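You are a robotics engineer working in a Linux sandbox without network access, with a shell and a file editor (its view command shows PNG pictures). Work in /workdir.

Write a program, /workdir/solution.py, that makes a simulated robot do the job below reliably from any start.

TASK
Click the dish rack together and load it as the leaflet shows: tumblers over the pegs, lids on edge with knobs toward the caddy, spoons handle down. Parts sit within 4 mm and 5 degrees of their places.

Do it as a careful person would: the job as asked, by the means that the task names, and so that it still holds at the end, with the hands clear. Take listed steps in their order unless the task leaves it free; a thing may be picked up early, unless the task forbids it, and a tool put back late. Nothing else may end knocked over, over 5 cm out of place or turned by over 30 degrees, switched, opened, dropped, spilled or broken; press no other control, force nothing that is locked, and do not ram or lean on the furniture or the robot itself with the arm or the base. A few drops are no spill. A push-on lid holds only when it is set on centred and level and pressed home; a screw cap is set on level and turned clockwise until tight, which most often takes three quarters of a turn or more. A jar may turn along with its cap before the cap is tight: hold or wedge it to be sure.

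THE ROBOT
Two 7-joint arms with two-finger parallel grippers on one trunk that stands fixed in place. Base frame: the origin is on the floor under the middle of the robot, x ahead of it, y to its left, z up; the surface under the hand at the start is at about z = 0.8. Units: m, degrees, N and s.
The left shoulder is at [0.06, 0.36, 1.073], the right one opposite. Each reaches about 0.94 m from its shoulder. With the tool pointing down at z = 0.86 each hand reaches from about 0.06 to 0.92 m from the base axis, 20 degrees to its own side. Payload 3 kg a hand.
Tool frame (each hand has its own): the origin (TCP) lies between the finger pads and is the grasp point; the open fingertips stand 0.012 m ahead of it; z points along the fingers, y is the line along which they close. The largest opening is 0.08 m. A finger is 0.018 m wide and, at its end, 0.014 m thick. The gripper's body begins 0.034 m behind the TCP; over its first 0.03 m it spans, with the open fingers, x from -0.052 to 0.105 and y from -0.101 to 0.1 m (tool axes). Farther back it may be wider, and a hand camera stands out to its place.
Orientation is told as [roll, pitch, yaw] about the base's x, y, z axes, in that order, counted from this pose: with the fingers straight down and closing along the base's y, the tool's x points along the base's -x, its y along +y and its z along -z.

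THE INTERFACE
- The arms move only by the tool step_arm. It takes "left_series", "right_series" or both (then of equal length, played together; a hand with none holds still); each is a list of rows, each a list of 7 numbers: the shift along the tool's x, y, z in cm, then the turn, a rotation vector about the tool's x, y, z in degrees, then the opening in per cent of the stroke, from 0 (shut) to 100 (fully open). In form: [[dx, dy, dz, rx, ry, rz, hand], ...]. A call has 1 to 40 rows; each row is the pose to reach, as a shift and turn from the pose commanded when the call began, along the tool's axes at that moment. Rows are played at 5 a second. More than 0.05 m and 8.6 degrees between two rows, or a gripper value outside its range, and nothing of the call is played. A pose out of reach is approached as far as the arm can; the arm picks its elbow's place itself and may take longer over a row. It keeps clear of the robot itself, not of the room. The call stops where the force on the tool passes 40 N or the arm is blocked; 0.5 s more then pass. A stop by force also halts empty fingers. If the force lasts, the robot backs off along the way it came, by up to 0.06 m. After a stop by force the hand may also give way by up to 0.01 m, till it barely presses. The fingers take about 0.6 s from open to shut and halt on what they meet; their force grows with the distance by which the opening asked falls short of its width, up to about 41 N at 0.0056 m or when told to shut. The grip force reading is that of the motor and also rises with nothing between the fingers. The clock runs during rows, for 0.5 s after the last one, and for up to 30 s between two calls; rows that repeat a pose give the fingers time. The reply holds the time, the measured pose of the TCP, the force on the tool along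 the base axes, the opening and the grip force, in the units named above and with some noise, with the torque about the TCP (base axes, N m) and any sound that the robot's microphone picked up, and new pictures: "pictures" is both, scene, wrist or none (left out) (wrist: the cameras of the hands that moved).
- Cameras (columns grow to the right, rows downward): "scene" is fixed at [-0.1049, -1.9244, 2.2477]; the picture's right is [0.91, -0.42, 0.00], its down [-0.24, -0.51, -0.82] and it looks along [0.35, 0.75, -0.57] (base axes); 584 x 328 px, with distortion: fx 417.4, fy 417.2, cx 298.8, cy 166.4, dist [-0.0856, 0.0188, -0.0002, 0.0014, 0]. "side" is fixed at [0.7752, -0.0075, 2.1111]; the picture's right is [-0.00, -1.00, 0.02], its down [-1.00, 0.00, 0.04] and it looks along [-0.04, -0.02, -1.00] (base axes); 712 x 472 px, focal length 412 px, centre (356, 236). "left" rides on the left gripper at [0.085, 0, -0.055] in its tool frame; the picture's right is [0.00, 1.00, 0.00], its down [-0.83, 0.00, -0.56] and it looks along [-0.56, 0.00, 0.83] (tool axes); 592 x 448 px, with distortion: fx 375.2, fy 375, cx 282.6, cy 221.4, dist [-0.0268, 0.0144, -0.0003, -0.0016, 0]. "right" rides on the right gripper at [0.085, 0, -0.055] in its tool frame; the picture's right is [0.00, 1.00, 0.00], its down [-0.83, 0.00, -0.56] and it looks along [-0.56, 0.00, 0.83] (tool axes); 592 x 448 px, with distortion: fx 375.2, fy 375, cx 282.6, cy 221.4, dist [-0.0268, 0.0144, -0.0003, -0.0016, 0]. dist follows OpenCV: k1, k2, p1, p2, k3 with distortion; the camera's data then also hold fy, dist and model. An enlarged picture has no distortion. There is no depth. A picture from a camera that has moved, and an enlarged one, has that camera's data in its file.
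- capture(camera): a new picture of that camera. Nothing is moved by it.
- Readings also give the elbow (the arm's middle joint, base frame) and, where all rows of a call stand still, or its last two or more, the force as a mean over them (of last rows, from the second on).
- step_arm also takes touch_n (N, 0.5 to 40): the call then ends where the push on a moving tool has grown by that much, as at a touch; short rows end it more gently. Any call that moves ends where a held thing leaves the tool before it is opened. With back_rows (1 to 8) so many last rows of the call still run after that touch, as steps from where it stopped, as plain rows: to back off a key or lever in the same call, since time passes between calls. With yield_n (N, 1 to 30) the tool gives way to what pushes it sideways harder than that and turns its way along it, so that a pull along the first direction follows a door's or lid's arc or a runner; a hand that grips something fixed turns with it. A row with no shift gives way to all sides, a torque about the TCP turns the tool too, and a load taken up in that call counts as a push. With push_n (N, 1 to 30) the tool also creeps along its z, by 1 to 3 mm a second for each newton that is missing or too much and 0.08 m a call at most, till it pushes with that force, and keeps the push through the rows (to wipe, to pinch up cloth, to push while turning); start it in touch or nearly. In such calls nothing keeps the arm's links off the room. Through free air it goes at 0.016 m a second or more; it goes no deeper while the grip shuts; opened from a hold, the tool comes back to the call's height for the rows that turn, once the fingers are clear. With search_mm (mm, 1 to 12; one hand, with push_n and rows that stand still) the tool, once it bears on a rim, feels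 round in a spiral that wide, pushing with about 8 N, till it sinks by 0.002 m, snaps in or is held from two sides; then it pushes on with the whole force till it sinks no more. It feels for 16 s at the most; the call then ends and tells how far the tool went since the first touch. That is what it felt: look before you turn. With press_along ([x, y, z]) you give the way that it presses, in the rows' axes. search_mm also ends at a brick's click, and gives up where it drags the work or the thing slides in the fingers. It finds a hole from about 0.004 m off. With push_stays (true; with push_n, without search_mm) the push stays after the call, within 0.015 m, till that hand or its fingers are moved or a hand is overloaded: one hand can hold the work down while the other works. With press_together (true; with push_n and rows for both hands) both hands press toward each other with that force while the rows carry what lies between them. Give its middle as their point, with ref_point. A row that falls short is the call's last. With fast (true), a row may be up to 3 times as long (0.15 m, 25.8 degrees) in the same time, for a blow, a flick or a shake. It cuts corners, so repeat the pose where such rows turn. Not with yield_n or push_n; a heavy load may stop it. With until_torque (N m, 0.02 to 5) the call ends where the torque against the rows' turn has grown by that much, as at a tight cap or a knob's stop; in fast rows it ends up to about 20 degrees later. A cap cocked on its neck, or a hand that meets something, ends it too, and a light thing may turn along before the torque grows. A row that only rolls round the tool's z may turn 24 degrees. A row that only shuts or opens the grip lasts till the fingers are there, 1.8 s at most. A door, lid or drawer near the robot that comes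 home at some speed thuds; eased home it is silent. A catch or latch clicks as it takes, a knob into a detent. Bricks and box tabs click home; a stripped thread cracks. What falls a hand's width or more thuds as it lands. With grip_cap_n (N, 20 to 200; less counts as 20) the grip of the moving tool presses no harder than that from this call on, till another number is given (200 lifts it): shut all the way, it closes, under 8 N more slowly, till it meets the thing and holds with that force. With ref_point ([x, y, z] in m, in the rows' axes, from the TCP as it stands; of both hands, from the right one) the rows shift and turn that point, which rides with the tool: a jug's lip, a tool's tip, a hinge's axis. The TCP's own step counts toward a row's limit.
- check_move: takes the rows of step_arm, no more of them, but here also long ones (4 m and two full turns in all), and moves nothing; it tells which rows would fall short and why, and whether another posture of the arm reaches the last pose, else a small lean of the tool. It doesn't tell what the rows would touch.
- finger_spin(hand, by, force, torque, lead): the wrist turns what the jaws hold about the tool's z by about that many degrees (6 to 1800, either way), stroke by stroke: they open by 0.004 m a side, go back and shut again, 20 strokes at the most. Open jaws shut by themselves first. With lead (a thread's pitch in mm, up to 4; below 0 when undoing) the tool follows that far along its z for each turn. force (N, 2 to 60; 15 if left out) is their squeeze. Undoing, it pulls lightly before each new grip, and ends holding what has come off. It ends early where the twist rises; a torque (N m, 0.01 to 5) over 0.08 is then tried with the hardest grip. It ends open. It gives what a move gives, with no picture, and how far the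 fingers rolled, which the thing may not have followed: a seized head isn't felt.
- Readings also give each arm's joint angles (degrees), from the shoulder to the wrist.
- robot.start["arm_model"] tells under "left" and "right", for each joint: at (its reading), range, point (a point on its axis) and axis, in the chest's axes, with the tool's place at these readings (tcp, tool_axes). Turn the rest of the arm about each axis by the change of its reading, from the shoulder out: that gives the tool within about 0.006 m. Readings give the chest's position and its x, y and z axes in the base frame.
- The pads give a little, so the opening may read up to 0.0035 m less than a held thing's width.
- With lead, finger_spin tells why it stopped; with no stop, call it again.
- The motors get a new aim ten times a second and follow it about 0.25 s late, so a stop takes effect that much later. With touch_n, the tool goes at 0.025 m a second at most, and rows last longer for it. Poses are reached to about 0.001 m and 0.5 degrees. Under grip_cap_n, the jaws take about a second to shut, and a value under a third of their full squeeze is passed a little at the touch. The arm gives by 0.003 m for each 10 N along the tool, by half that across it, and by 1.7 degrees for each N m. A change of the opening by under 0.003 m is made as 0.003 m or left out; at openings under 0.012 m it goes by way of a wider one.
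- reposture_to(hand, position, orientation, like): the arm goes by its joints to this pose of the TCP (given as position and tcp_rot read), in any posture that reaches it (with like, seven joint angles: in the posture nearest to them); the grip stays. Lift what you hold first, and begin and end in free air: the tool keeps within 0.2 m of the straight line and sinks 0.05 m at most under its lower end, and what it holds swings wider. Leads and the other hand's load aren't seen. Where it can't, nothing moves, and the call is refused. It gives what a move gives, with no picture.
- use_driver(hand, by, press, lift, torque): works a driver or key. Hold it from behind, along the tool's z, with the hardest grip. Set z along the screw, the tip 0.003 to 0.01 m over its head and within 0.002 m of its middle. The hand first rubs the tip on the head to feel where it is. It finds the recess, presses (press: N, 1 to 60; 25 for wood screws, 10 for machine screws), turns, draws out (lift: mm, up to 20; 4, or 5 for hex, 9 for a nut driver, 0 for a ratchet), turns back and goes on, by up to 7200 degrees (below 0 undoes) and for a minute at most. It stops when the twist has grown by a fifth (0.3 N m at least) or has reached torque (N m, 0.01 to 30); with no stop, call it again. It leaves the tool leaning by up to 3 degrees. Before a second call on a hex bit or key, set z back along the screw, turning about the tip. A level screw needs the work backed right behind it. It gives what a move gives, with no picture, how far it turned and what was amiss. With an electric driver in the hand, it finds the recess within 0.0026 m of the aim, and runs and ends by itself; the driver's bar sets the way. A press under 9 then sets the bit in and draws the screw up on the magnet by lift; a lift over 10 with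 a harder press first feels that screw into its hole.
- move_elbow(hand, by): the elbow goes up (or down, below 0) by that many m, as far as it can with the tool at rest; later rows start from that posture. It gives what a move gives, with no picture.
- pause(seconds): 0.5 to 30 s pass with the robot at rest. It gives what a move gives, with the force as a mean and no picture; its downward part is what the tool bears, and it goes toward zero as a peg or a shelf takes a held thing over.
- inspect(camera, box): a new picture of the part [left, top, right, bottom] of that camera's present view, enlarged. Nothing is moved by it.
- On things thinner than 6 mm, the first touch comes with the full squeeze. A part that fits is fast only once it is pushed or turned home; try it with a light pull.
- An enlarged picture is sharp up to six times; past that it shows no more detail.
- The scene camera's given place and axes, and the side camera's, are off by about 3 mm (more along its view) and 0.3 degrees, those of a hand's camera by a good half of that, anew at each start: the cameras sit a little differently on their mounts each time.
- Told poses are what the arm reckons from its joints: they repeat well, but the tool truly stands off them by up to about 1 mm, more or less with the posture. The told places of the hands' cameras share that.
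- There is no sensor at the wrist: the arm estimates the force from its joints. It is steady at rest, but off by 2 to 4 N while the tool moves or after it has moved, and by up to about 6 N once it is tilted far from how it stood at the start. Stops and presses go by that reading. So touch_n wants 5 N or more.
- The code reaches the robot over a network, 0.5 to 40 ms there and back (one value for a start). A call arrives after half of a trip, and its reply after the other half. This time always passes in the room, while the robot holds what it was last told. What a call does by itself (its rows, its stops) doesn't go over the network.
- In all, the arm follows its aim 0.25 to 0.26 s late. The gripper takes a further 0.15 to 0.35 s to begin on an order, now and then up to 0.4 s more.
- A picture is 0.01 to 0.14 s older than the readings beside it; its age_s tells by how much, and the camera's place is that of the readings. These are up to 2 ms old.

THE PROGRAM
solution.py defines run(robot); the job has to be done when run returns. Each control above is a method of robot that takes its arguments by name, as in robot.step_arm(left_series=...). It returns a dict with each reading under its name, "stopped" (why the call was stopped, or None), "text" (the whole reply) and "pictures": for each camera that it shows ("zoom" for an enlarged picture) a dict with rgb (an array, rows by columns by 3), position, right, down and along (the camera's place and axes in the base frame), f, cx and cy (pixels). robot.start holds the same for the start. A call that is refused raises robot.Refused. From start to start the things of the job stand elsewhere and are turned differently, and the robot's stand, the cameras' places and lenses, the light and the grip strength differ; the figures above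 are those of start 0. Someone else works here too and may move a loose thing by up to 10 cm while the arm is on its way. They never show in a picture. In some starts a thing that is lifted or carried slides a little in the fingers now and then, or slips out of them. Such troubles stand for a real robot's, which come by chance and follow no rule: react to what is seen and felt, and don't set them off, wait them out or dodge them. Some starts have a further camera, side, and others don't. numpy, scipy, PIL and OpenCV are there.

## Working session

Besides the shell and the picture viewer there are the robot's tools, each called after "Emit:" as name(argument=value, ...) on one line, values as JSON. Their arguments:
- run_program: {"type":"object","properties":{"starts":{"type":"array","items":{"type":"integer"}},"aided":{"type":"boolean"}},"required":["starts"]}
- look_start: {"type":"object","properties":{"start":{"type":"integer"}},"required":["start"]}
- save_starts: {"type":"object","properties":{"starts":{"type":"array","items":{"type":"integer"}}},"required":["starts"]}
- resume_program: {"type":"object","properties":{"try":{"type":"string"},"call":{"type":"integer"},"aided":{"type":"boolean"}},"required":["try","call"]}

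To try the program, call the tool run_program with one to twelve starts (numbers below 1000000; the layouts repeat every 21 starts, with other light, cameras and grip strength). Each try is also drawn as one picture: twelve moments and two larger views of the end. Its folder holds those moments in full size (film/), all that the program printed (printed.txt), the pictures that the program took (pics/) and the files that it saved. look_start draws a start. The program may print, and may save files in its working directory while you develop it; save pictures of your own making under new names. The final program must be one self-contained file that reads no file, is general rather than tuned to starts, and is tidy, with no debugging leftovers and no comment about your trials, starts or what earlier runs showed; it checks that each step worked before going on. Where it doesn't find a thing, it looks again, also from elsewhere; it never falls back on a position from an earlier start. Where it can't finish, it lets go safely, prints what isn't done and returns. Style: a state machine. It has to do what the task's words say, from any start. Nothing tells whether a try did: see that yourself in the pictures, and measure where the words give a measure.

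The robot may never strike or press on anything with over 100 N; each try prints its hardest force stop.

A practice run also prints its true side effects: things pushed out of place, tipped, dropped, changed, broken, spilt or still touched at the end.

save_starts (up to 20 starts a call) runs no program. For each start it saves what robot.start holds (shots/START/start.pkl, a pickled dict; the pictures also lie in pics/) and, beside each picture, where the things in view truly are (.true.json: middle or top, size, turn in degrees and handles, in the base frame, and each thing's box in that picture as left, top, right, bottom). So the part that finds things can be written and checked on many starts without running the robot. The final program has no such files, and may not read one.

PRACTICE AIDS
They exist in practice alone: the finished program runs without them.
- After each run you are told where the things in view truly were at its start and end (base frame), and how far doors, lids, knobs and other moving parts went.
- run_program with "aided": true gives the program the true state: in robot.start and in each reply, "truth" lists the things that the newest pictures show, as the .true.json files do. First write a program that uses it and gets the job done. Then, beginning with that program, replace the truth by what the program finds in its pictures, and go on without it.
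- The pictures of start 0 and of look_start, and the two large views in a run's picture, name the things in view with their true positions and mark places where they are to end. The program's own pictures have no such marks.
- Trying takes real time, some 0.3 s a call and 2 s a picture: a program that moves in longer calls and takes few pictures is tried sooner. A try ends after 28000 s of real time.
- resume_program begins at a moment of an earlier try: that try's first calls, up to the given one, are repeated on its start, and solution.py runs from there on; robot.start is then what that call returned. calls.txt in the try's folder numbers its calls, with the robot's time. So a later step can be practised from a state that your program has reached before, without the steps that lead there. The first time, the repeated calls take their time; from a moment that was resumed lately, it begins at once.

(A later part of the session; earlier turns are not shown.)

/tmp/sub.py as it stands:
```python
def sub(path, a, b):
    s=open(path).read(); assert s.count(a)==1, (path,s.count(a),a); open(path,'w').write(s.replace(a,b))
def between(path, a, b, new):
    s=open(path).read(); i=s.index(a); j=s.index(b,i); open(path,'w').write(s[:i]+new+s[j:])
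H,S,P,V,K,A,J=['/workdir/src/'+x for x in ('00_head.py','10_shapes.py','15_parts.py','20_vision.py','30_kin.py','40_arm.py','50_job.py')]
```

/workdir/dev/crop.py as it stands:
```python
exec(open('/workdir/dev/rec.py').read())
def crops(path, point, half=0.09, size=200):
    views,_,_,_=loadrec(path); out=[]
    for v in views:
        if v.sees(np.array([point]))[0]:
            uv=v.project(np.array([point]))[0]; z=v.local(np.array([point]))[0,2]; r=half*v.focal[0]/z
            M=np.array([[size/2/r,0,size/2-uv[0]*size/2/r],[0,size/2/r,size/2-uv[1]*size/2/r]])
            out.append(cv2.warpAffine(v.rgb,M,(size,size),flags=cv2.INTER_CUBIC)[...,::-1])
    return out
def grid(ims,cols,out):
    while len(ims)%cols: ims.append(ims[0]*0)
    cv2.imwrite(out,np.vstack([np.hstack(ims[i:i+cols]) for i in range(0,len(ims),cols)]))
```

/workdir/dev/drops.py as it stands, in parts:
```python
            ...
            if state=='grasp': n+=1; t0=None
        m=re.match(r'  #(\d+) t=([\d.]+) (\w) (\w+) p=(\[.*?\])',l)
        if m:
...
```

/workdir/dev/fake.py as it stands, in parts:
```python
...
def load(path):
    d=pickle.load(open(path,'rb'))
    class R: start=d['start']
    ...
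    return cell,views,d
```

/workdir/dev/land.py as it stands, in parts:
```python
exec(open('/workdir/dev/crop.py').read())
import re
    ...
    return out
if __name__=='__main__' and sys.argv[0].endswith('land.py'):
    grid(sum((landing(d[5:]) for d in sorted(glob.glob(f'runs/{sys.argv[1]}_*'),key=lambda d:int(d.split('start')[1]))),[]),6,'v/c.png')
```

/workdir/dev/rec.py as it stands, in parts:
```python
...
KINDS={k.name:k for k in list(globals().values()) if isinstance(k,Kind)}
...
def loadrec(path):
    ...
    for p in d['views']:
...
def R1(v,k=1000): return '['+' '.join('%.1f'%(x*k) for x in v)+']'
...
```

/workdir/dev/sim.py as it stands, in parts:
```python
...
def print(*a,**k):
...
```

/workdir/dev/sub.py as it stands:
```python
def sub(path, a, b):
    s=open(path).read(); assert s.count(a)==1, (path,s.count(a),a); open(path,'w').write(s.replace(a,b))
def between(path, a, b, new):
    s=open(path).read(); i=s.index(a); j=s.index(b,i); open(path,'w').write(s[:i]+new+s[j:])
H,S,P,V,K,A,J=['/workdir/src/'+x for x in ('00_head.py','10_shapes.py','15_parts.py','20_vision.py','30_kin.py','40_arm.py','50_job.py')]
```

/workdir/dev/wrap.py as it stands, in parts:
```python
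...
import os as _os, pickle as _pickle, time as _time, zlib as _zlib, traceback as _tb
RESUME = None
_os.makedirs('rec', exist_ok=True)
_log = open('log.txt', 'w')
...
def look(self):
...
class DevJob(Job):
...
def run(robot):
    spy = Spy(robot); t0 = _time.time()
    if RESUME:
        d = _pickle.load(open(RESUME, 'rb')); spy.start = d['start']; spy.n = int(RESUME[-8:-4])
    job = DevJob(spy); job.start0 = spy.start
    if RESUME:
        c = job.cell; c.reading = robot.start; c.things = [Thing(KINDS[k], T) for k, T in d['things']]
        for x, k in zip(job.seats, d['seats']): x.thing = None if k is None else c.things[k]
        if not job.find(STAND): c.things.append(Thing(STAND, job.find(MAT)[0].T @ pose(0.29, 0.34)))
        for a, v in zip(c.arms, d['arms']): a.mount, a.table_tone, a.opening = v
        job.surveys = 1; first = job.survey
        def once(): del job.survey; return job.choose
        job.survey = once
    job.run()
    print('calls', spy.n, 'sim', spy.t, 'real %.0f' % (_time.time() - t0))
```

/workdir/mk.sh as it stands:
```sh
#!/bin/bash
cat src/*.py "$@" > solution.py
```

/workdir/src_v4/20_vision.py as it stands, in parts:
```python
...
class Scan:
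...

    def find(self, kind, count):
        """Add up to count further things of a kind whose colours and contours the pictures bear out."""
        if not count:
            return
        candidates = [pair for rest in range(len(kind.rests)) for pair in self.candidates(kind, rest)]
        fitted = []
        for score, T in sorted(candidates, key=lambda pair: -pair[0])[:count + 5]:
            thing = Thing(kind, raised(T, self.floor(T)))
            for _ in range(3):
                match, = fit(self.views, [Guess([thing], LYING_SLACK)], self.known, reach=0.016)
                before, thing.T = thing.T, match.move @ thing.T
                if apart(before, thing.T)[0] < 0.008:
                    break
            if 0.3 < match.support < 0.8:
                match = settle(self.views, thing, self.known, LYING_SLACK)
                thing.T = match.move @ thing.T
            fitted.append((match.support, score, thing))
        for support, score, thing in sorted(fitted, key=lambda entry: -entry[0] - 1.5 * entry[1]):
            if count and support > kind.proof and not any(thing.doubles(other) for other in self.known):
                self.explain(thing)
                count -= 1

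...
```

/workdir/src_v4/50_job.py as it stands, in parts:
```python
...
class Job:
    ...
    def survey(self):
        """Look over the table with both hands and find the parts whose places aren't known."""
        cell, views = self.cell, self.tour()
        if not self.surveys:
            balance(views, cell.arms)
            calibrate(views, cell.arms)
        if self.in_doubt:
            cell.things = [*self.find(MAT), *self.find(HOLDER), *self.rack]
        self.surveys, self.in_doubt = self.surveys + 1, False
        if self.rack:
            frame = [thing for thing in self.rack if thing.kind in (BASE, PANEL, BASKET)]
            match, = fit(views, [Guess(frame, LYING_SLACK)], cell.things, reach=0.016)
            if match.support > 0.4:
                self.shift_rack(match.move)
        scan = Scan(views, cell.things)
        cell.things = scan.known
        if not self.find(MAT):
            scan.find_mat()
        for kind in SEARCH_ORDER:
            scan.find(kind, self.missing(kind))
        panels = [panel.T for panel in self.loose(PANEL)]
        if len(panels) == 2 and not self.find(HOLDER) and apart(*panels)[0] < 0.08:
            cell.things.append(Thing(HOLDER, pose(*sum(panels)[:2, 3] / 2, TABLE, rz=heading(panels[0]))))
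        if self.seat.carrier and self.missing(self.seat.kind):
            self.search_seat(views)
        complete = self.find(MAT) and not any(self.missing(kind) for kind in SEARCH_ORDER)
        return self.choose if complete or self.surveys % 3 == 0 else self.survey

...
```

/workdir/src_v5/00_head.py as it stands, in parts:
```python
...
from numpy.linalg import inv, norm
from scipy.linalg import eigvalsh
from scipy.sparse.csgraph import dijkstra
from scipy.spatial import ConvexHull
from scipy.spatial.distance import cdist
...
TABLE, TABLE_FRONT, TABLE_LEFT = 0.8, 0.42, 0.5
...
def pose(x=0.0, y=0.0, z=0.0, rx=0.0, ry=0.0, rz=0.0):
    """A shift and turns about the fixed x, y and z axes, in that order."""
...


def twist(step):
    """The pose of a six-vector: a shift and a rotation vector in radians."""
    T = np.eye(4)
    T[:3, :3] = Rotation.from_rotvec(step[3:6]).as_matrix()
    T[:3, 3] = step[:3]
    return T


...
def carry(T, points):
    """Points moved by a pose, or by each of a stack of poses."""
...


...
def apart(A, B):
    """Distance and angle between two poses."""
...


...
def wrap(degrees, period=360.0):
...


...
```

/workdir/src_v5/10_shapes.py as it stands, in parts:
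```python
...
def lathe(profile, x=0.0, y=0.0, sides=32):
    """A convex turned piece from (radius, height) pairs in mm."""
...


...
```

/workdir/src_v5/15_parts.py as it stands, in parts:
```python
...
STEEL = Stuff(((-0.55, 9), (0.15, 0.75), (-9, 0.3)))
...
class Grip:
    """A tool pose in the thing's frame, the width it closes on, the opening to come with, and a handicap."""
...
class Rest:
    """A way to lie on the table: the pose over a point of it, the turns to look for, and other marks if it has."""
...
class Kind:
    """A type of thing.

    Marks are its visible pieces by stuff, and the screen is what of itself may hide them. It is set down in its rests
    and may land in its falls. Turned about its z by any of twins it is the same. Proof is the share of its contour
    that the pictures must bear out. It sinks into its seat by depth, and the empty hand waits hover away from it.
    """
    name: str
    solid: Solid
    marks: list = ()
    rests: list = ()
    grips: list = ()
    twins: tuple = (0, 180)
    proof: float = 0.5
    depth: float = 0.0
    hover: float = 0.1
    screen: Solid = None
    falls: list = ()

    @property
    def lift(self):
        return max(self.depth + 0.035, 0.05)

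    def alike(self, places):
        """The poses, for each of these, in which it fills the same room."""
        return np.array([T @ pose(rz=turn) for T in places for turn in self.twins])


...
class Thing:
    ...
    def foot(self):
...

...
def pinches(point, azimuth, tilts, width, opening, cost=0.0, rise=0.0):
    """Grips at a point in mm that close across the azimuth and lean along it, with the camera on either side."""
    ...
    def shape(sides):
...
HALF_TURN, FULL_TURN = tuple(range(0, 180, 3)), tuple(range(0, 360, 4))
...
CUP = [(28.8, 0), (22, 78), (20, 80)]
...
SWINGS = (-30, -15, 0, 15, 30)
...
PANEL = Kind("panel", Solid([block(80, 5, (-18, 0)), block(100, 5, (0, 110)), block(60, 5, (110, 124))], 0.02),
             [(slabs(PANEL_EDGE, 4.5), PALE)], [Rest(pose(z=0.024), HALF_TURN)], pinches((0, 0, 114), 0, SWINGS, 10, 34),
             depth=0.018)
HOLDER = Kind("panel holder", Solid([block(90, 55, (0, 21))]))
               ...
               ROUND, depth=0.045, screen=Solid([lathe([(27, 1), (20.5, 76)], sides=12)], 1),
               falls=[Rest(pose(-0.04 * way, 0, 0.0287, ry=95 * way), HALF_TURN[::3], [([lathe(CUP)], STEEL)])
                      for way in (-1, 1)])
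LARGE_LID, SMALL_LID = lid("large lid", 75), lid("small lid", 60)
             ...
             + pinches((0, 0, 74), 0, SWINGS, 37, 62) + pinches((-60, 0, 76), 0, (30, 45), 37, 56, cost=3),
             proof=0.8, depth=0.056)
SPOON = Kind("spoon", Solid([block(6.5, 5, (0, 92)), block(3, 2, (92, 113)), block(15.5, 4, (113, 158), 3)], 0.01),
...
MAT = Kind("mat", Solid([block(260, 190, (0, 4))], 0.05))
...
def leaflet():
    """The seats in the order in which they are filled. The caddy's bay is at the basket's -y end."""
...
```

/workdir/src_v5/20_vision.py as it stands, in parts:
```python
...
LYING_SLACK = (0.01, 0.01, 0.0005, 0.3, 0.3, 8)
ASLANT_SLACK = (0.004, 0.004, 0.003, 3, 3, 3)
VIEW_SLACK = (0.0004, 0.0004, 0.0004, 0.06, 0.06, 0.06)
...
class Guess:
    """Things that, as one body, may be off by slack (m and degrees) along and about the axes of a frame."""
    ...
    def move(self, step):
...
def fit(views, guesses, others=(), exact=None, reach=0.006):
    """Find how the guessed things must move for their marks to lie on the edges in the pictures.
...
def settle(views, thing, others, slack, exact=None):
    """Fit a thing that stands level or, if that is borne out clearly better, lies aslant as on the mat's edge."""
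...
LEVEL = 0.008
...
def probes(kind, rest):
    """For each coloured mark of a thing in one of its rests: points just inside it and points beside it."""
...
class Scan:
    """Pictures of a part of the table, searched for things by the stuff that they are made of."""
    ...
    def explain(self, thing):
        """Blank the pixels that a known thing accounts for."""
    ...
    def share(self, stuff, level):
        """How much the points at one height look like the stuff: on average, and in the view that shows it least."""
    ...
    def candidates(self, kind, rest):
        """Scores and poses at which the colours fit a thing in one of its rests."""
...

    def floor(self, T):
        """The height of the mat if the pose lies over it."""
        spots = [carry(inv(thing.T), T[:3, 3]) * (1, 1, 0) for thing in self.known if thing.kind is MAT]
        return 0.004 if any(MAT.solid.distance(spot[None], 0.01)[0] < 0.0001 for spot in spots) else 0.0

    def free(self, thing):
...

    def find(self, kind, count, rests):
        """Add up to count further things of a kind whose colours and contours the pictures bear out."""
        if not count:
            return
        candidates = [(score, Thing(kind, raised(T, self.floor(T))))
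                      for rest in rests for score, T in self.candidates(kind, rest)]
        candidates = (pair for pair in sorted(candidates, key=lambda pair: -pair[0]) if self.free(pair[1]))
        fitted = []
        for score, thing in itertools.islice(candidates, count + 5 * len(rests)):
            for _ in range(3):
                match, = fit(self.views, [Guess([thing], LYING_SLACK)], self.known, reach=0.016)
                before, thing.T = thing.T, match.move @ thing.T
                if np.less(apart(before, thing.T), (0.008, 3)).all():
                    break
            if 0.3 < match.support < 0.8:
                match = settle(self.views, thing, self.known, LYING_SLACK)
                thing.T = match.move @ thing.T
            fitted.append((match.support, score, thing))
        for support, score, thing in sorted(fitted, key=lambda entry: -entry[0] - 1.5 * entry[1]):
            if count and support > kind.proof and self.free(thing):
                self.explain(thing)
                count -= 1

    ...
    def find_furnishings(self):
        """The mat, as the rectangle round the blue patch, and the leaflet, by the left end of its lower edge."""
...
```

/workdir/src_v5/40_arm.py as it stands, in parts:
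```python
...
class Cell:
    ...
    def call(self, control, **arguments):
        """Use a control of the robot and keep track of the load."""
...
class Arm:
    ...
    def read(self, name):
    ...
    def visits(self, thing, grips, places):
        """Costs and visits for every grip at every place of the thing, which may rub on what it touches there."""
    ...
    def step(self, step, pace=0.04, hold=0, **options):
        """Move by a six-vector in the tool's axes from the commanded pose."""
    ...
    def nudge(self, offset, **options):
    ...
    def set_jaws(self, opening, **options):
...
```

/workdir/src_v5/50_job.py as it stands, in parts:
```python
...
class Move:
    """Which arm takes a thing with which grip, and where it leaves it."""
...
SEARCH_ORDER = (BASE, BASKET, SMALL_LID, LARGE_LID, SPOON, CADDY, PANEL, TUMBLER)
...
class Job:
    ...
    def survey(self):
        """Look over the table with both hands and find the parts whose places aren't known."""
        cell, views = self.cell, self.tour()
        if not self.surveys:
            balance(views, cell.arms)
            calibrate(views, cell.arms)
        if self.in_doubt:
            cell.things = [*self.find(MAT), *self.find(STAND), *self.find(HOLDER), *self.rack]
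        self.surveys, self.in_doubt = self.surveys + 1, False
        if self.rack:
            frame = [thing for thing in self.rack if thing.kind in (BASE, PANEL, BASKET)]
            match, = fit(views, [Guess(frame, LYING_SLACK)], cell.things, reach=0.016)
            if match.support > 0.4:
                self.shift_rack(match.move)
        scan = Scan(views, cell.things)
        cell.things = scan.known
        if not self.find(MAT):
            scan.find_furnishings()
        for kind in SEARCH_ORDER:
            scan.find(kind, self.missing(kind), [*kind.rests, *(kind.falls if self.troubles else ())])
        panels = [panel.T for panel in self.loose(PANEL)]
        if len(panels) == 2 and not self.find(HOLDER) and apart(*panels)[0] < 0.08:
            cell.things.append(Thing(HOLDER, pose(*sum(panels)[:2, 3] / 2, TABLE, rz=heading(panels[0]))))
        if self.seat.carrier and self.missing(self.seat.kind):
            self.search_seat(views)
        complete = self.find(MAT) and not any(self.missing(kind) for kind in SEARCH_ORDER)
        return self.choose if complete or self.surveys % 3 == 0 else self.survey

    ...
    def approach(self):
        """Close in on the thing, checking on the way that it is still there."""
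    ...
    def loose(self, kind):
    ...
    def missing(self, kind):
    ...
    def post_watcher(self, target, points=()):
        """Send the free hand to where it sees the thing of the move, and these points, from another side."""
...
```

View /workdir/v/c.png

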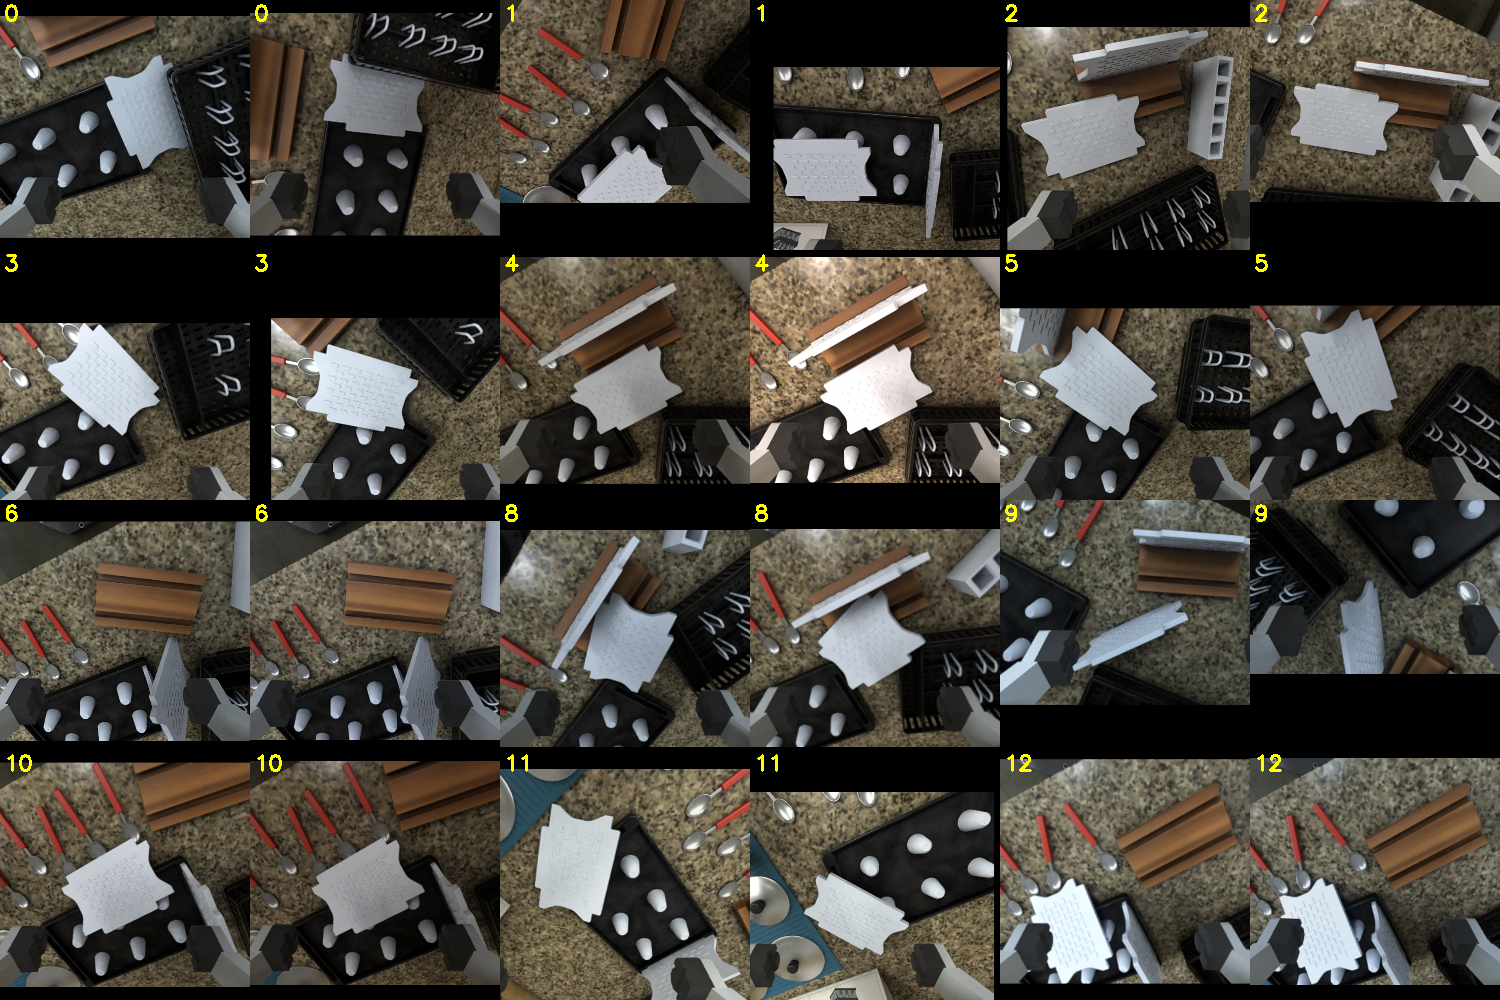

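```bash
cd /workdir && cat > /tmp/ed.py <<'E'
exec(open('/workdir/dev/sub.py').read())
sub(H,'''    """The pose of a six-vector: a shift and a rotation vector in radians."""
    T = np.eye(4)
    T[:3, :3] = Rotation.from_rotvec(step[3:6]).as_matrix()
    T[:3, 3] = step[:3]
    return T''','''    """The pose of a six-vector, or of each of a stack: a shift and a rotation vector in radians."""
    T = np.tile(np.eye(4), (*step.shape[:-1], 1, 1))
    T[..., :3, :3] = Rotation.from_rotvec(step[..., 3:]).as_matrix()
    T[..., :3, 3] = step[..., :3]
    return T''')
sub(P,'''    Marks are its visible pieces by stuff, and the screen is what of itself may hide them. It is set down in its rests
    and may land in its falls.''','''    Marks are its visible pieces by stuff, and the screen is what of itself may hide them. It is set down in its rests
    and, once dropped, is told by how it looks in its fall.''')
sub(P,"    falls: list = ()\n","    fall: Rest = None\n")
sub(P,'''               falls=[Rest(pose(-0.04 * way, 0, 0.0287, ry=95 * way), HALF_TURN[::3], [([lathe(CUP)], STEEL)])
                      for way in (-1, 1)])''','''               fall=Rest(pose(-0.04, 0, 0.0287, ry=95), (), [([lathe(CUP)], STEEL)]))''')
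sub(P,'''pinches((0, 0, 114), 0, SWINGS, 10, 34),
             depth=0.018)''','''pinches((0, 0, 114), 0, SWINGS, 10, 34),
             depth=0.018, fall=Rest(pose(0, 0.053, 0.005, rx=90), ()))''')
sub(P,"proof=0.8, depth=0.056)","proof=0.8, depth=0.056, fall=Rest(pose(0, 0.042, 0.0185, rx=90), ()))")
sub(V,'''    def floor(self, T):''','''    def tumbled(self, kind):
        """Scores and poses, at any turn and height, at which the colours fit a thing; found by climbing at random."""
        rng, rest = np.random.default_rng(0), kind.fall or kind.rests[0]
        origin, grain = np.r_[self.plan.low, TABLE], np.array([self.plan.grain, self.plan.grain, LEVEL])
        marks = [(np.stack([self.share(stuff, level) for level in range(28)], -1), sides)
                 for stuff, *sides in probes(kind, rest)]
        corners = carry(rest.T, kind.solid.corners[ConvexHull(kind.solid.corners).vertices])

        def score(T):
            T[:, 2, 3] += np.maximum(TABLE - carry(T, corners)[..., 2].min(1), 0)
            total = np.ones(len(T))
            for volumes, sides in marks:
                inside, outside = (map_coordinates(volume, ((carry(T, points) - origin) / grain).T, order=1).mean(0)
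                                   for volume, points in zip(volumes, sides))
                total *= inside * np.maximum(1 - outside, 0) ** 0.25
            return total ** (1 / len(marks))

        volumes, (inside, _) = marks[0]
        weight = volumes[0].ravel().astype(float) ** 4
        spots = np.unravel_index(rng.choice(len(weight), 30000, p=weight / weight.sum()), volumes[0].shape)
        T = twist(np.c_[origin + np.transpose(spots) * grain, Rotation.random(30000, rng).as_rotvec()])
        T = T @ twist(np.c_[-rng.choice(inside, len(T)), np.zeros((len(T), 3))])
        T = T[np.argsort(-score(T))[:150]]
        for size in np.geomspace(1, 0.08, 16):
            steps = rng.normal(0, size * np.repeat([0.012, 0.2], 3), (30, len(T), 6)) * (np.arange(30) > 0)[:, None, None]
            tries = T @ twist(steps.reshape(-1, 6)).reshape(30, -1, 4, 4)
            scores = score(tries.reshape(-1, 4, 4)).reshape(30, -1)
            T = tries[scores.argmax(0), np.arange(len(T))]
        found = []
        for k in np.argsort(-scores.max(0)):
            if not any(kind.near(T[k] @ rest.T, other) for _, other in found):
                found.append((scores[:, k].max(), T[k] @ rest.T))
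        return found

    def floor(self, T):''')
sub(P,'''    def alike(self, places):''','''    def near(self, A, B):
        """Whether it lies much the same in two poses."""
        corners = self.solid.corners
        return norm(carry(self.alike([A]), corners) - carry(B, corners), axis=2).max(1).min() < 0.025

    def alike(self, places):''')
sub(H,"from scipy.linalg import eigvalsh\n","from scipy.linalg import eigvalsh\nfrom scipy.ndimage import map_coordinates\n")
E
python /tmp/ed.py; cat > dev/tumb.py <<'E'
exec(open('/workdir/dev/crop.py').read())
def need(kind): return sum(s.kind is kind for s in leaflet())
def rescan(path):
    views,_,known,_=loadrec(path); scan=Scan(views,known)
    if not any(x.kind is MAT for x in known): scan.find_furnishings()
    for kind in SEARCH_ORDER: scan.find(kind,need(kind)-sum(x.kind is kind for x in scan.known),kind.rests)
    return views,scan
if __name__=='__main__' and sys.argv[0].endswith('tumb.py'):
  for a in sys.argv[1:]:
    run_,k=a.split(':'); path=sorted(glob.glob(f'runs/{run_}/rec/*survey*'))[int(k)]; t=time.time()
    views,scan=rescan(path)
    for kind in SEARCH_ORDER:
        if need(kind)>sum(x.kind is kind for x in scan.known):
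            t1=time.time(); c=scan.tumbled(kind); print(run_,kind.name,'%.0f %.0f'%(t1-t,time.time()-t1),len(c))
            for s,T in c[:6]:
                th=Thing(kind,T); m0=th.middle
                for reach in (0.016,0.016,0.006):
                    m,=fit(views,[Guess([th],(0.01,0.01,0.01,10,10,10))],scan.known,reach=reach); th.T=m.move@th.T
                print('   %.2f'%s,R1(m0),'->',R1(th.middle),R1(th.T[:3,2],1),'n',R1(th.T[:3,1],1),'low %.0f'%(th.foot[2]*1000-800),'%.2f'%m.support, 'moved %.0f'%apart(T,th.T)[1])
E
python dev/tumb.py 032_start0:1 032_start6:1 032_start12:1 & python dev/tumb.py 031_start19:1 031_start7:3 028_start7:1 > /tmp/o2; wait; cat /tmp/o2
```

```text
032_start0 panel 145 7 54
   0.90 [749.7 197.5 853.6] -> [760.3 201.3 823.8] [-0.1 -1.0 0.3] n [-0.0 -0.3 -1.0] low -1 0.94 moved 23
   0.90 [757.6 193.1 840.4] -> [760.3 201.3 823.8] [-0.1 -1.0 0.3] n [0.0 0.3 1.0] low -1 0.94 moved 14
   0.90 [756.6 199.6 842.9] -> [760.5 200.3 822.3] [0.1 0.9 -0.3] n [-0.0 -0.3 -1.0] low -5 0.63 moved 15
   0.88 [746.4 189.2 863.1] -> [754.2 199.6 848.6] [-0.0 -0.8 0.6] n [-0.1 -0.6 -0.8] low -8 0.21 moved 17
   0.88 [746.1 191.6 868.9] -> [751.7 197.8 855.5] [-0.1 -0.4 0.9] n [-0.3 -0.9 -0.4] low -14 0.13 moved 4
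   0.88 [755.4 196.7 856.7] -> [760.5 200.3 822.2] [0.1 0.9 -0.3] n [-0.0 -0.3 -1.0] low -5 0.63 moved 25
032_start6 panel 123 7 120
   0.79 [711.0 107.6 874.7] -> [705.5 112.4 873.1] [0.1 -0.2 1.0] n [-0.2 -1.0 -0.2] low -5 0.23 moved 3
   0.77 [692.1 105.7 897.7] -> [687.6 105.9 896.1] [-1.0 0.0 -0.1] n [0.0 -0.9 -0.3] low -6 0.33 moved 9
   0.72 [691.5 504.7 933.3] -> [694.3 500.8 928.3] [-0.4 -0.9 -0.0] n [-0.9 0.4 0.3] low 31 0.05 moved 6
   0.72 [717.1 505.3 929.8] -> [726.5 503.4 931.3] [-0.4 -0.9 -0.1] n [-0.9 0.4 0.2] low 25 0.04 moved 10
   0.72 [726.7 510.6 927.5] -> [729.4 505.4 925.0] [-0.5 -0.9 -0.2] n [-0.9 0.5 0.0] low 15 0.04 moved 9
   0.72 [754.8 422.1 957.1] -> [751.4 419.2 959.3] [0.3 0.3 -0.9] n [0.0 -1.0 -0.3] low 76 0.07 moved 14
032_start12 panel 126 4 75
   0.85 [669.0 -13.8 855.2] -> [664.1 -10.7 860.1] [-0.1 -0.9 0.5] n [0.0 -0.5 -0.9] low 16 0.24 moved 19
   0.85 [668.1 -11.1 851.1] -> [665.1 -14.8 848.0] [0.2 0.8 -0.5] n [-0.1 0.5 0.8] low -4 0.21 moved 15
   0.85 [662.4 -13.5 839.6] -> [666.5 -13.3 847.4] [0.0 -1.0 -0.0] n [0.4 0.0 -0.9] low 0 0.87 moved 5
   0.84 [660.9 -12.1 849.5] -> [665.8 -14.0 848.4] [-0.0 1.0 0.0] n [-0.4 -0.0 0.9] low -1 0.52 moved 4
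   0.84 [673.7 10.0 863.8] -> [675.5 9.9 862.3] [-0.1 0.5 0.9] n [0.1 -0.9 0.5] low -2 0.12 moved 4
   0.83 [667.2 3.3 858.4] -> [663.5 -2.5 849.9] [-0.2 0.7 0.7] n [0.3 -0.7 0.7] low -6 0.10 moved 8
031_start19 caddy 19 8 111
   0.92 [558.5 398.6 826.9] -> [555.8 398.6 829.7] [-0.2 0.9 -0.3] n [0.1 -0.3 -0.9] low -2 1.00 moved 24
   0.91 [557.7 398.8 826.6] -> [555.8 398.6 829.7] [0.2 -0.9 0.3] n [0.1 -0.3 -0.9] low -2 1.00 moved 8
   0.91 [555.3 402.7 833.8] -> [555.8 398.6 829.7] [-0.2 0.9 -0.3] n [0.1 -0.3 -0.9] low -2 1.00 moved 4
   0.89 [559.5 397.3 830.9] -> [555.8 398.3 826.8] [0.2 -0.9 -0.4] n [-0.1 0.4 -0.9] low -7 0.68 moved 7
   0.89 [557.6 396.3 845.1] -> [560.7 385.8 852.2] [-0.1 0.3 1.0] n [0.2 -0.9 0.3] low 6 0.51 moved 18
   0.89 [560.0 386.4 847.5] -> [556.0 398.3 829.0] [-0.2 0.9 0.4] n [0.1 -0.4 0.9] low -7 0.68 moved 25
031_start7 tumbler 118 10 111
   0.73 [718.9 -302.0 845.6] -> [734.2 -296.7 825.9] [-0.1 0.0 1.0] n [0.7 -0.7 0.1] low -17 0.30 moved 8
   0.73 [784.0 490.0 993.2] -> [779.8 476.8 992.7] [-1.0 -0.2 -0.1] n [0.2 -0.9 -0.4] low 166 0.13 moved 12
   0.72 [719.2 -299.8 843.4] -> [726.6 -297.5 824.5] [0.3 -0.0 -1.0] n [0.7 0.7 0.2] low -19 0.32 moved 7
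   0.72 [860.8 -813.7 825.7] -> [858.6 -806.2 822.7] [0.9 0.3 -0.0] n [-0.0 -0.0 -1.0] low -5 0.23 moved 6
   0.72 [738.1 -298.2 837.3] -> [749.9 -296.2 824.1] [1.0 0.1 -0.0] n [-0.0 0.3 1.0] low -3 0.82 moved 26
   0.72 [853.1 -812.9 825.0] -> [862.1 -806.5 818.9] [1.0 0.1 -0.1] n [0.1 -1.0 0.2] low -6 0.33 moved 4
028_start7 base 173 9 128
   0.62 [597.8 155.8 907.8] -> [598.9 156.1 899.0] [0.8 0.2 0.6] n [0.2 -1.0 0.0] low -5 0.77 moved 4
   0.56 [589.1 156.7 913.8] -> [598.9 156.1 899.0] [0.8 0.2 0.6] n [-0.2 1.0 -0.0] low -5 0.77 moved 4
   0.56 [594.7 153.1 897.5] -> [595.2 154.4 895.9] [-0.7 -0.2 -0.7] n [0.3 -1.0 0.1] low 0 0.17 moved 6
   0.55 [598.6 155.0 902.2] -> [597.3 155.9 899.9] [-0.9 -0.2 -0.5] n [-0.2 1.0 0.0] low 3 0.16 moved 1
   0.49 [566.8 248.6 908.9] -> [579.5 254.1 899.1] [0.8 0.2 0.6] n [-0.2 1.0 -0.0] low -5 0.53 moved 10
   0.49 [577.1 249.7 904.4] -> [579.5 254.1 899.1] [0.8 0.2 0.6] n [-0.2 1.0 -0.0] low -5 0.53 moved 3
028_start7 caddy 245 4 127
   0.71 [741.8 540.2 925.1] -> [749.5 529.9 922.6] [0.2 0.7 0.7] n [0.9 -0.3 -0.0] low 19 0.09 moved 6
   0.70 [934.3 -397.6 927.1] -> [940.0 -394.7 926.7] [0.8 0.4 0.4] n [-0.1 0.9 -0.5] low 21 0.29 moved 13
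   0.70 [949.4 -417.9 908.3] -> [949.0 -418.8 909.3] [0.8 0.0 0.6] n [-0.1 1.0 0.1] low 1 0.41 moved 7
   0.70 [728.3 535.9 929.8] -> [722.1 531.2 922.2] [0.1 0.7 0.7] n [-0.9 0.4 -0.2] low 18 0.08 moved 7
   0.70 [436.7 618.0 843.1] -> [430.2 614.8 834.9] [-0.0 -0.1 1.0] n [-1.0 -0.2 -0.0] low -21 0.11 moved 8
   0.70 [747.9 538.5 925.3] -> [748.4 531.8 922.4] [-0.1 0.7 0.7] n [-1.0 0.0 -0.1] low 18 0.10 moved 3
```

```bash
cd /workdir && cat > /tmp/ed.py <<'E'
exec(open('/workdir/dev/sub.py').read())
between(V,"    def tumbled(self, kind):","    def floor(self, T):",'''    def tumbled(self, kind, spot):
        """Poses of any turn and height, about a spot, at which the colours fit a thing; the best come first."""
        rng, rest = np.random.default_rng(len(self.known)), kind.fall or kind.rests[0]
        origin, grain = np.r_[self.plan.low, TABLE], np.array([self.plan.grain, self.plan.grain, LEVEL])
        marks = [(np.stack([self.share(stuff, level) for level in range(26)], -1), sides)
                 for stuff, *sides in probes(kind, rest)]
        corners = carry(rest.T, kind.solid.corners[ConvexHull(kind.solid.corners).vertices])

        def score(T):
            T[:, 2, 3] += np.maximum(TABLE - carry(T, corners)[..., 2].min(1), 0)
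            total = np.ones(len(T))
            for volumes, sides in marks:
                inside, outside = (map_coordinates(volume, ((carry(T, points) - origin) / grain).T, order=1).mean(0)
                                   for volume, points in zip(volumes, sides))
                total *= inside * np.maximum(1 - outside, 0) ** 0.25
            return total ** (1 / len(marks)) - (T[:, 2, 3] - TABLE) - 0.3 * norm(T[:, :2, 3] - spot, axis=1)

        volumes, (inside, _) = marks[0]
        weight = volumes[0] ** 4 * np.exp(-norm(self.plan.xy - spot, axis=2, keepdims=True) / 0.1) + 1e-12
        cells = np.unravel_index(rng.choice(weight.size, 30000, p=weight.ravel() / weight.sum()), weight.shape)
        T = twist(np.c_[origin + np.transpose(cells) * grain, Rotation.random(30000, rng).as_rotvec()])
        T = T @ twist(np.c_[-rng.choice(inside, len(T)), np.zeros((len(T), 3))])
        T = T[np.argsort(-score(T))[:150]]
        for size in np.geomspace(1, 0.08, 16):
            steps = rng.normal(0, size * np.repeat([0.012, 0.2], 3), (30, len(T), 6))
            tries = np.concatenate([[T], T @ twist(steps.reshape(-1, 6)).reshape(30, -1, 4, 4)])
            scores = score(tries.reshape(-1, 4, 4)).reshape(31, -1)
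            T = tries[scores.argmax(0), np.arange(len(T))]
        return T[np.argsort(-scores.max(0))] @ rest.T

    def find_fallen(self, kind, spot):
        """Add a thing that lies anyhow, if the pictures bear one out; the best fits are also tried the other way up."""
        middle = pose(*kind.solid.middle)
        flips = [middle @ pose(rx=rx, ry=ry) @ inv(middle) for rx, ry in ((0, 0), (180, 0), (0, 180))]
        poses = self.tumbled(kind, spot)
        for count in (24, 12, 6, 3):
            fitted = []
            for T in kind.distinct(poses)[:count]:
                for reach in (0.02, 0.01):
                    match, = fit(self.views, [Guess([Thing(kind, T)], FALLEN_SLACK)], self.known, reach=reach)
                    T = match.move @ T
                thing = Thing(kind, T)
                fitted.append((match.support * (self.free(thing) and thing.foot[2] > TABLE - 0.008), thing))
            fitted.sort(key=lambda pair: -pair[0])
            poses = [thing.T @ flip for _, thing in fitted for flip in flips]
        if fitted[0][0] > kind.proof:
            self.explain(fitted[0][1])

    def confirm(self, things):
        """Add those of the things that the pictures still show where they were."""
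        for thing in things:
            match = settle(self.views, thing, [*self.known, *things], LYING_SLACK)
            thing.T = match.move @ thing.T
            if match.support > max(thing.kind.proof, 0.65) and self.free(thing):
                self.explain(thing)

''')
between(P,"    def near(self, A, B):","    def alike(self, places):",'''    def distinct(self, poses):
        """The poses but those in which it lies much as in an earlier one."""
        kept, corners = [], self.solid.skin[::5]
        for T in poses:
            if not kept or norm(carry(self.alike(kept), corners) - carry(T, corners), axis=2).max(1).min() > 0.02:
                kept.append(T)
        return kept

''')
sub(V,"ASLANT_SLACK = (","FALLEN_SLACK = (0.01, 0.01, 0.01, 10, 10, 10)\nASLANT_SLACK = (")
sub(V,'''    def find(self, kind, count, rests):''','''    def find(self, kind, count):''')
sub(V,"for rest in rests for score, T in self.candidates(kind, rest)]","for rest in kind.rests for score, T in self.candidates(kind, rest)]")
sub(V,"count + 5 * len(rests)","count + 5 * len(kind.rests)")
sub(P,'''        return np.array([T @ pose(rz=turn) for T in places for turn in self.twins])''','''        return (np.array(places)[:, None] @ np.array([pose(rz=turn) for turn in self.twins])).reshape(-1, 4, 4)''')
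E
python /tmp/ed.py; cat > dev/tumb.py <<'E'
exec(open('/workdir/dev/crop.py').read())
import re
def need(kind): return sum(s.kind is kind for s in leaflet())
def rescan(run_,k,spot=None):
    path=sorted(glob.glob(f'runs/{run_}/rec/*survey*'))[int(k)]; n=int(path[-15:-11])
    views,_,known,_=loadrec(path); t=time.time(); scan=Scan(views,known)
    if not any(x.kind is MAT for x in known): scan.find_furnishings()
    st=[p for p in sorted(glob.glob(f'runs/{run_}/rec/state*')) if int(p[-8:-4])<=n][-1]; d=pickle.load(open(st,'rb'))
    old=[Thing(KINDS[k_],T) for i,(k_,T) in enumerate(d['things']) if i not in d['seats'] and KINDS[k_] in SEARCH_ORDER]
    if spot is None:
        log=open(f'runs/{run_}/log.txt').read(); i=log.index(f'  #{n-8} ') if f'  #{n-8} ' in log else log.index(f'  #{n} '); i=log.rindex('TROUBLE',0,log.index(f'  #{n} '))
        spot=np.array(eval(re.findall(r'p=(\[.*?\])',log[:i])[-1])[:2])
    scan.confirm(old); t1=time.time(); lost=[k_.name for k_ in SEARCH_ORDER if need(k_)>sum(x.kind is k_ for x in scan.known)]
    for kind in SEARCH_ORDER: scan.find(kind,need(kind)-sum(x.kind is kind for x in scan.known))
    t2=time.time(); out=[]
    for kind in SEARCH_ORDER:
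        if need(kind)>sum(x.kind is kind for x in scan.known):
            n0=len(scan.known); scan.find_fallen(kind,spot)
            if len(scan.known)==n0: out.append(kind.name+' NOT FOUND'); continue
            th=scan.known[-1]; out.append(f"{kind.name} {R1(th.middle)} z{R1(th.T[:3,2],1)} n{R1(th.T[:3,1],1)} low {th.foot[2]*1000-800:.0f} s={fit(views,[Guess([th],ASLANT_SLACK)],scan.known)[0].support:.2f}")
    print(run_,'%.0f %.0f %.0f'%(t1-t,t2-t1,time.time()-t2),lost,*out,flush=True)
    pickle.dump([(t.kind.name,t.T) for t in scan.known],open(f'sv/fall_{run_}_{k}.pkl','wb'))
    return views,scan
if __name__=='__main__' and sys.argv[0].endswith('tumb.py'):
  for a in sys.argv[1:]: rescan(*a.split(':'))
E
python dev/tumb.py 032_start{0,1,2,3,4,5}:1 031_start19:1 > /tmp/o1 & python dev/tumb.py 032_start{6,8,10,11,12}:1 031_start7:3  > /tmp/o2; wait; cat /tmp/o1 /tmp/o2
```

```text
Traceback (most recent call last):
  File "/workdir/dev/tumb.py", line 25, in <module>
    for a in sys.argv[1:]: rescan(*a.split(':'))
                           ~~~~~~^^^^^^^^^^^^^^^
  File "/workdir/dev/tumb.py", line 11, in rescan
    log=open(f'runs/{run_}/log.txt').read(); i=log.index(f'  #{n-8} ') if f'  #{n-8} ' in log else log.index(f'  #{n} '); i=log.rindex('TROUBLE',0,log.index(f'  #{n} '))
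                                                                                                                                                   ~~~~~~~~~^^^^^^^^^^^^
ValueError: substring not found
Traceback (most recent call last):
  File "/workdir/dev/tumb.py", line 25, in <module>
    for a in sys.argv[1:]: rescan(*a.split(':'))
                           ~~~~~~^^^^^^^^^^^^^^^
  File "/workdir/dev/tumb.py", line 11, in rescan
    log=open(f'runs/{run_}/log.txt').read(); i=log.index(f'  #{n-8} ') if f'  #{n-8} ' in log else log.index(f'  #{n} '); i=log.rindex('TROUBLE',0,log.index(f'  #{n} '))
                                                                                                                                                   ~~~~~~~~~^^^^^^^^^^^^
ValueError: substring not found
```

```bash
cd /workdir && python - <<'E'
exec(open('/workdir/dev/sub.py').read())
between('dev/tumb.py',"        log=open(","        spot=np.array","        log=open(f'runs/{run_}/log.txt').read(); i=log.rindex('left the hand',0,log.index(f'  #{n-1} '))\n")
E
python dev/tumb.py 032_start{0,1,2,3,4,5}:1 031_start19:1 > /tmp/o1 & python dev/tumb.py 032_start{6,8,10,11,12}:1 031_start7:3  > /tmp/o2; wait; cat /tmp/o1 /tmp/o2
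```

```text
Traceback (most recent call last):
  File "/workdir/dev/tumb.py", line 25, in <module>
    for a in sys.argv[1:]: rescan(*a.split(':'))
                           ~~~~~~^^^^^^^^^^^^^^^
  File "/workdir/dev/tumb.py", line 11, in rescan
    log=open(f'runs/{run_}/log.txt').read(); i=log.rindex('left the hand',0,log.index(f'  #{n-1} '))
                                               ~~~~~~~~~~^^^^^^^^^^^^^^^^^^^^^^^^^^^^^^^^^^^^^^^^^^^
ValueError: substring not found
Traceback (most recent call last):
  File "/workdir/dev/tumb.py", line 25, in <module>
    for a in sys.argv[1:]: rescan(*a.split(':'))
                           ~~~~~~^^^^^^^^^^^^^^^
  File "/workdir/dev/tumb.py", line 11, in rescan
    log=open(f'runs/{run_}/log.txt').read(); i=log.rindex('left the hand',0,log.index(f'  #{n-1} '))
                                               ~~~~~~~~~~^^^^^^^^^^^^^^^^^^^^^^^^^^^^^^^^^^^^^^^^^^^
ValueError: substring not found
```

```bash
cd /workdir && grep -n -A3 DROP runs/032_start0/log.txt | cut -c1-250; grep -n -i "trouble" runs/032_start0/log.txt; grep -n -m3 "thud\|left the tool" runs/031_start7/log.txt | cut -c1-300
```

```text
67:DROP end panel 1 leg 2/2 share 0.60 [751.9 149.0 1009.3]
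68-  #60 t=110.8 l step p=[0.7718, 0.1478, 0.995] r=[0.0, 0.5, -4.2] F=[-0.1, 1.4, -0.8] w=0.018
69-  #61 t=112.2 l step p=[0.7717, 0.1479, 1.0448] r=[0.0, 0.3, -4.2] F=[0.3, 1.7, -1.1] w=0.0
70-STATE recover end panel 1
65:  #59 t=107.0 l step p=[0.5417, 0.1878, 0.9905] r=[-0.8, 0.1, -76.1] F=[0.4, -1.9, -1.1] w=0.0 stopped in row 2 (left hand): the held thing left the tool; the commanded pose is now the measured one
192:  #173 t=273.2 r repo p=[0.6183, -0.3215, 1.0277] r=[0.5, -33.7, 120.8] F=[-2.3, -2.4, -0.7] w=0.0 heard: thud stopped (right hand): the held thing left the tool; the commanded pose is now the measured one
```

```bash
cd /workdir && sed -i "s/log.rindex('left the hand'/log.rindex('STATE recover'/" dev/tumb.py && sed -i "s/i=log.rindex('STATE recover',0,log.index(f'  #{n-1} '))/i=log.rindex('left the tool',0,log.index(f'  #{n-1} ')) if 'left the tool' in log else log.index('STATE recover')/" dev/tumb.py
python dev/tumb.py 032_start{0,1,2,3,4,5}:1 031_start19:1 > /tmp/o1 & python dev/tumb.py 032_start{6,8,10,11,12}:1 031_start7:3  > /tmp/o2; wait; cat /tmp/o1 /tmp/o2
```

```text
Still running in the background as job /tmp/bash_jobs.1000/b4455330c2ac (pid 8568).
```

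```bash
cat /tmp/bash_jobs.1000/b4455330c2ac/stdout /tmp/bash_jobs.1000/b4455330c2ac/stderr; ps aux --sort=-%cpu | head -4 | cut -c1-150
```

```text
032_start0 29 8 168 ['panel'] panel [760.3 201.3 823.8] z[-0.1 -1.0 0.3] n[0.0 0.3 1.0] low -1 s=0.94
032_start1 28 15 162 ['panel', 'tumbler'] panel [764.6 -124.0 865.0] z[1.0 0.0 -0.0] n[-0.0 -0.0 -1.0] low 60 s=0.83
032_start2 30 29 176 ['panel', 'tumbler'] panel [665.0 229.8 825.0] z[-0.9 -0.3 0.3] n[-0.3 -0.1 -1.0] low -1 s=0.95
032_start3 28 17 192 ['spoon', 'panel'] panel [660.4 76.8 834.7] z[0.3 -0.9 0.0] n[-0.0 0.0 1.0] low 29 s=0.91
032_start4 28 19 132 ['panel'] panel [673.5 119.6 833.1] z[1.0 0.1 -0.0] n[0.0 0.1 1.0] low 22 s=0.93
032_start5 8 7 45 ['panel'] panel [665.3 127.8 833.8] z[-0.1 -1.0 0.1] n[-0.0 0.1 1.0] low 22 s=0.90
031_start19 2 3 21 ['caddy'] caddy [555.8 398.6 829.7] z[0.2 -0.9 0.3] n[-0.1 0.3 0.9] low -2 s=1.00
032_start6 24 10 160 ['panel'] panel [697.1 96.5 891.9] z[1.0 0.0 0.0] n[-0.0 0.9 0.4] low -0 s=0.86
032_start8 33 11 204 ['panel'] panel [634.7 170.5 856.2] z[0.9 0.3 0.2] n[-0.1 -0.4 0.9] low 9 s=0.93
032_start10 27 12 171 ['panel'] panel [642.1 -38.5 838.1] z[0.9 0.1 0.4] n[-0.4 -0.0 0.9] low 4 s=0.88
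032_start11 23 8 144 ['panel'] panel [792.4 -276.1 840.2] z[0.6 -0.7 -0.3] n[-0.0 0.3 -0.9] low -0 s=0.94
032_start12 28 20 156 ['spoon', 'panel'] panel [666.5 -13.3 847.4] z[0.0 -1.0 -0.0] n[0.4 0.0 -0.9] low 0 s=0.87
031_start7 18 0 0 []
USER       PID %CPU %MEM    VSZ   RSS TTY      STAT START   TIME COMMAND
root         1  0.5  0.3  66724 14244 ?        S<Ll 03:01   2:06 /process_api --firecracker-init --addr 0.0.0.0:2024 --max-ws-buffer-size 32768 --bloc
root      1720  0.4  0.0      0     0 ?        I    03:29   1:40 [kdamond.0]
```

```bash
cd /workdir && python - <<'E'
exec(open('/workdir/dev/sub.py').read())
sub('dev/wrap.py',"    job.run()\n","    if THINGS:\n        rack = [(x, x.thing) for x in job.seats if x.thing]; hold = job.find(HOLDER)\n        c.things = [Thing(KINDS[k], T) for k, T in _pickle.load(open(THINGS, 'rb'))]\n        for x, old in rack: x.thing = min(job.find(old.kind), key=lambda t: norm(t.middle - old.middle))\n    (EXP or DevJob.run)(job)\n")
sub('dev/wrap.py',"RESUME = None\n","RESUME = THINGS = EXP = None\n")
sub(J,"scan.find(kind, self.missing(kind), [*kind.rests, *(kind.falls if self.troubles else ())])","scan.find(kind, self.missing(kind))")
E
ls runs/032_start4/rec | tail -2; cat > dev/e24.py <<'E'
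RESUME='/workdir/runs/032_start4/rec/state0099.pkl'; THINGS='/workdir/sv/fall_032_start4_1.pkl'
def snap(job, name):
    cv2.imwrite(name + '.png', np.hstack([a.look().rgb for a in job.cell.arms])[..., ::-1])
def EXP(job):
    cell = job.cell; th = min(job.loose(PANEL), key=lambda t: abs(t.T[2, 2]))
    grips = [Grip(pose(rz=turn) @ pose(sx * 0.0898, -0.002, 0.1004, ry=-sx * 29.3) @ pose(rx=-90) @ pose(rz=flip), 0.032, 0.046) for turn in (0, 180) for sx in (-1, 1) for flip in (0, 180)]
    best = []
    for arm in cell.arms:
        cost, vis = arm.visits(th, grips, th.T[None]); print(arm.side, cost.ravel().round(1))
        best += [(cost[k, 0], k, arm, vis[k, 0]) for k in range(len(grips))]
    c, k, arm, visit = min(best, key=lambda b: b[0])
    job.move = Move(c, arm, th, grips[k], th.T, visit, th.T, visit); job.parks = True
    job.approach(); job.post_watcher(th.middle + (0, 0, 0.05)); snap(job, 'a0')
    arm.set_jaws(0.0); print('w', arm.width, arm.read('grasp_force')); cell.call('pause', seconds=1); print('w', arm.width, arm.read('force')); snap(job, 'a1')
    for n, h in enumerate((0.02, 0.04, 0.06, 0.08)):
        arm.nudge((0, 0, h), pace=0.01); cell.call('pause', seconds=1); print('w', arm.width, arm.read('force'), arm.read('torque')); snap(job, f'a{n + 2}')
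    cell.call('pause', seconds=20); print('w', arm.width); snap(job, 'a6')
E
./mk.sh dev/wrap.py dev/e24.py; tail -2 runs/032_start4/calls.txt
```

```text
state0060.pkl
state0099.pkl
98 151.2 s reposture_to
99 153.1 s reposture_to
```

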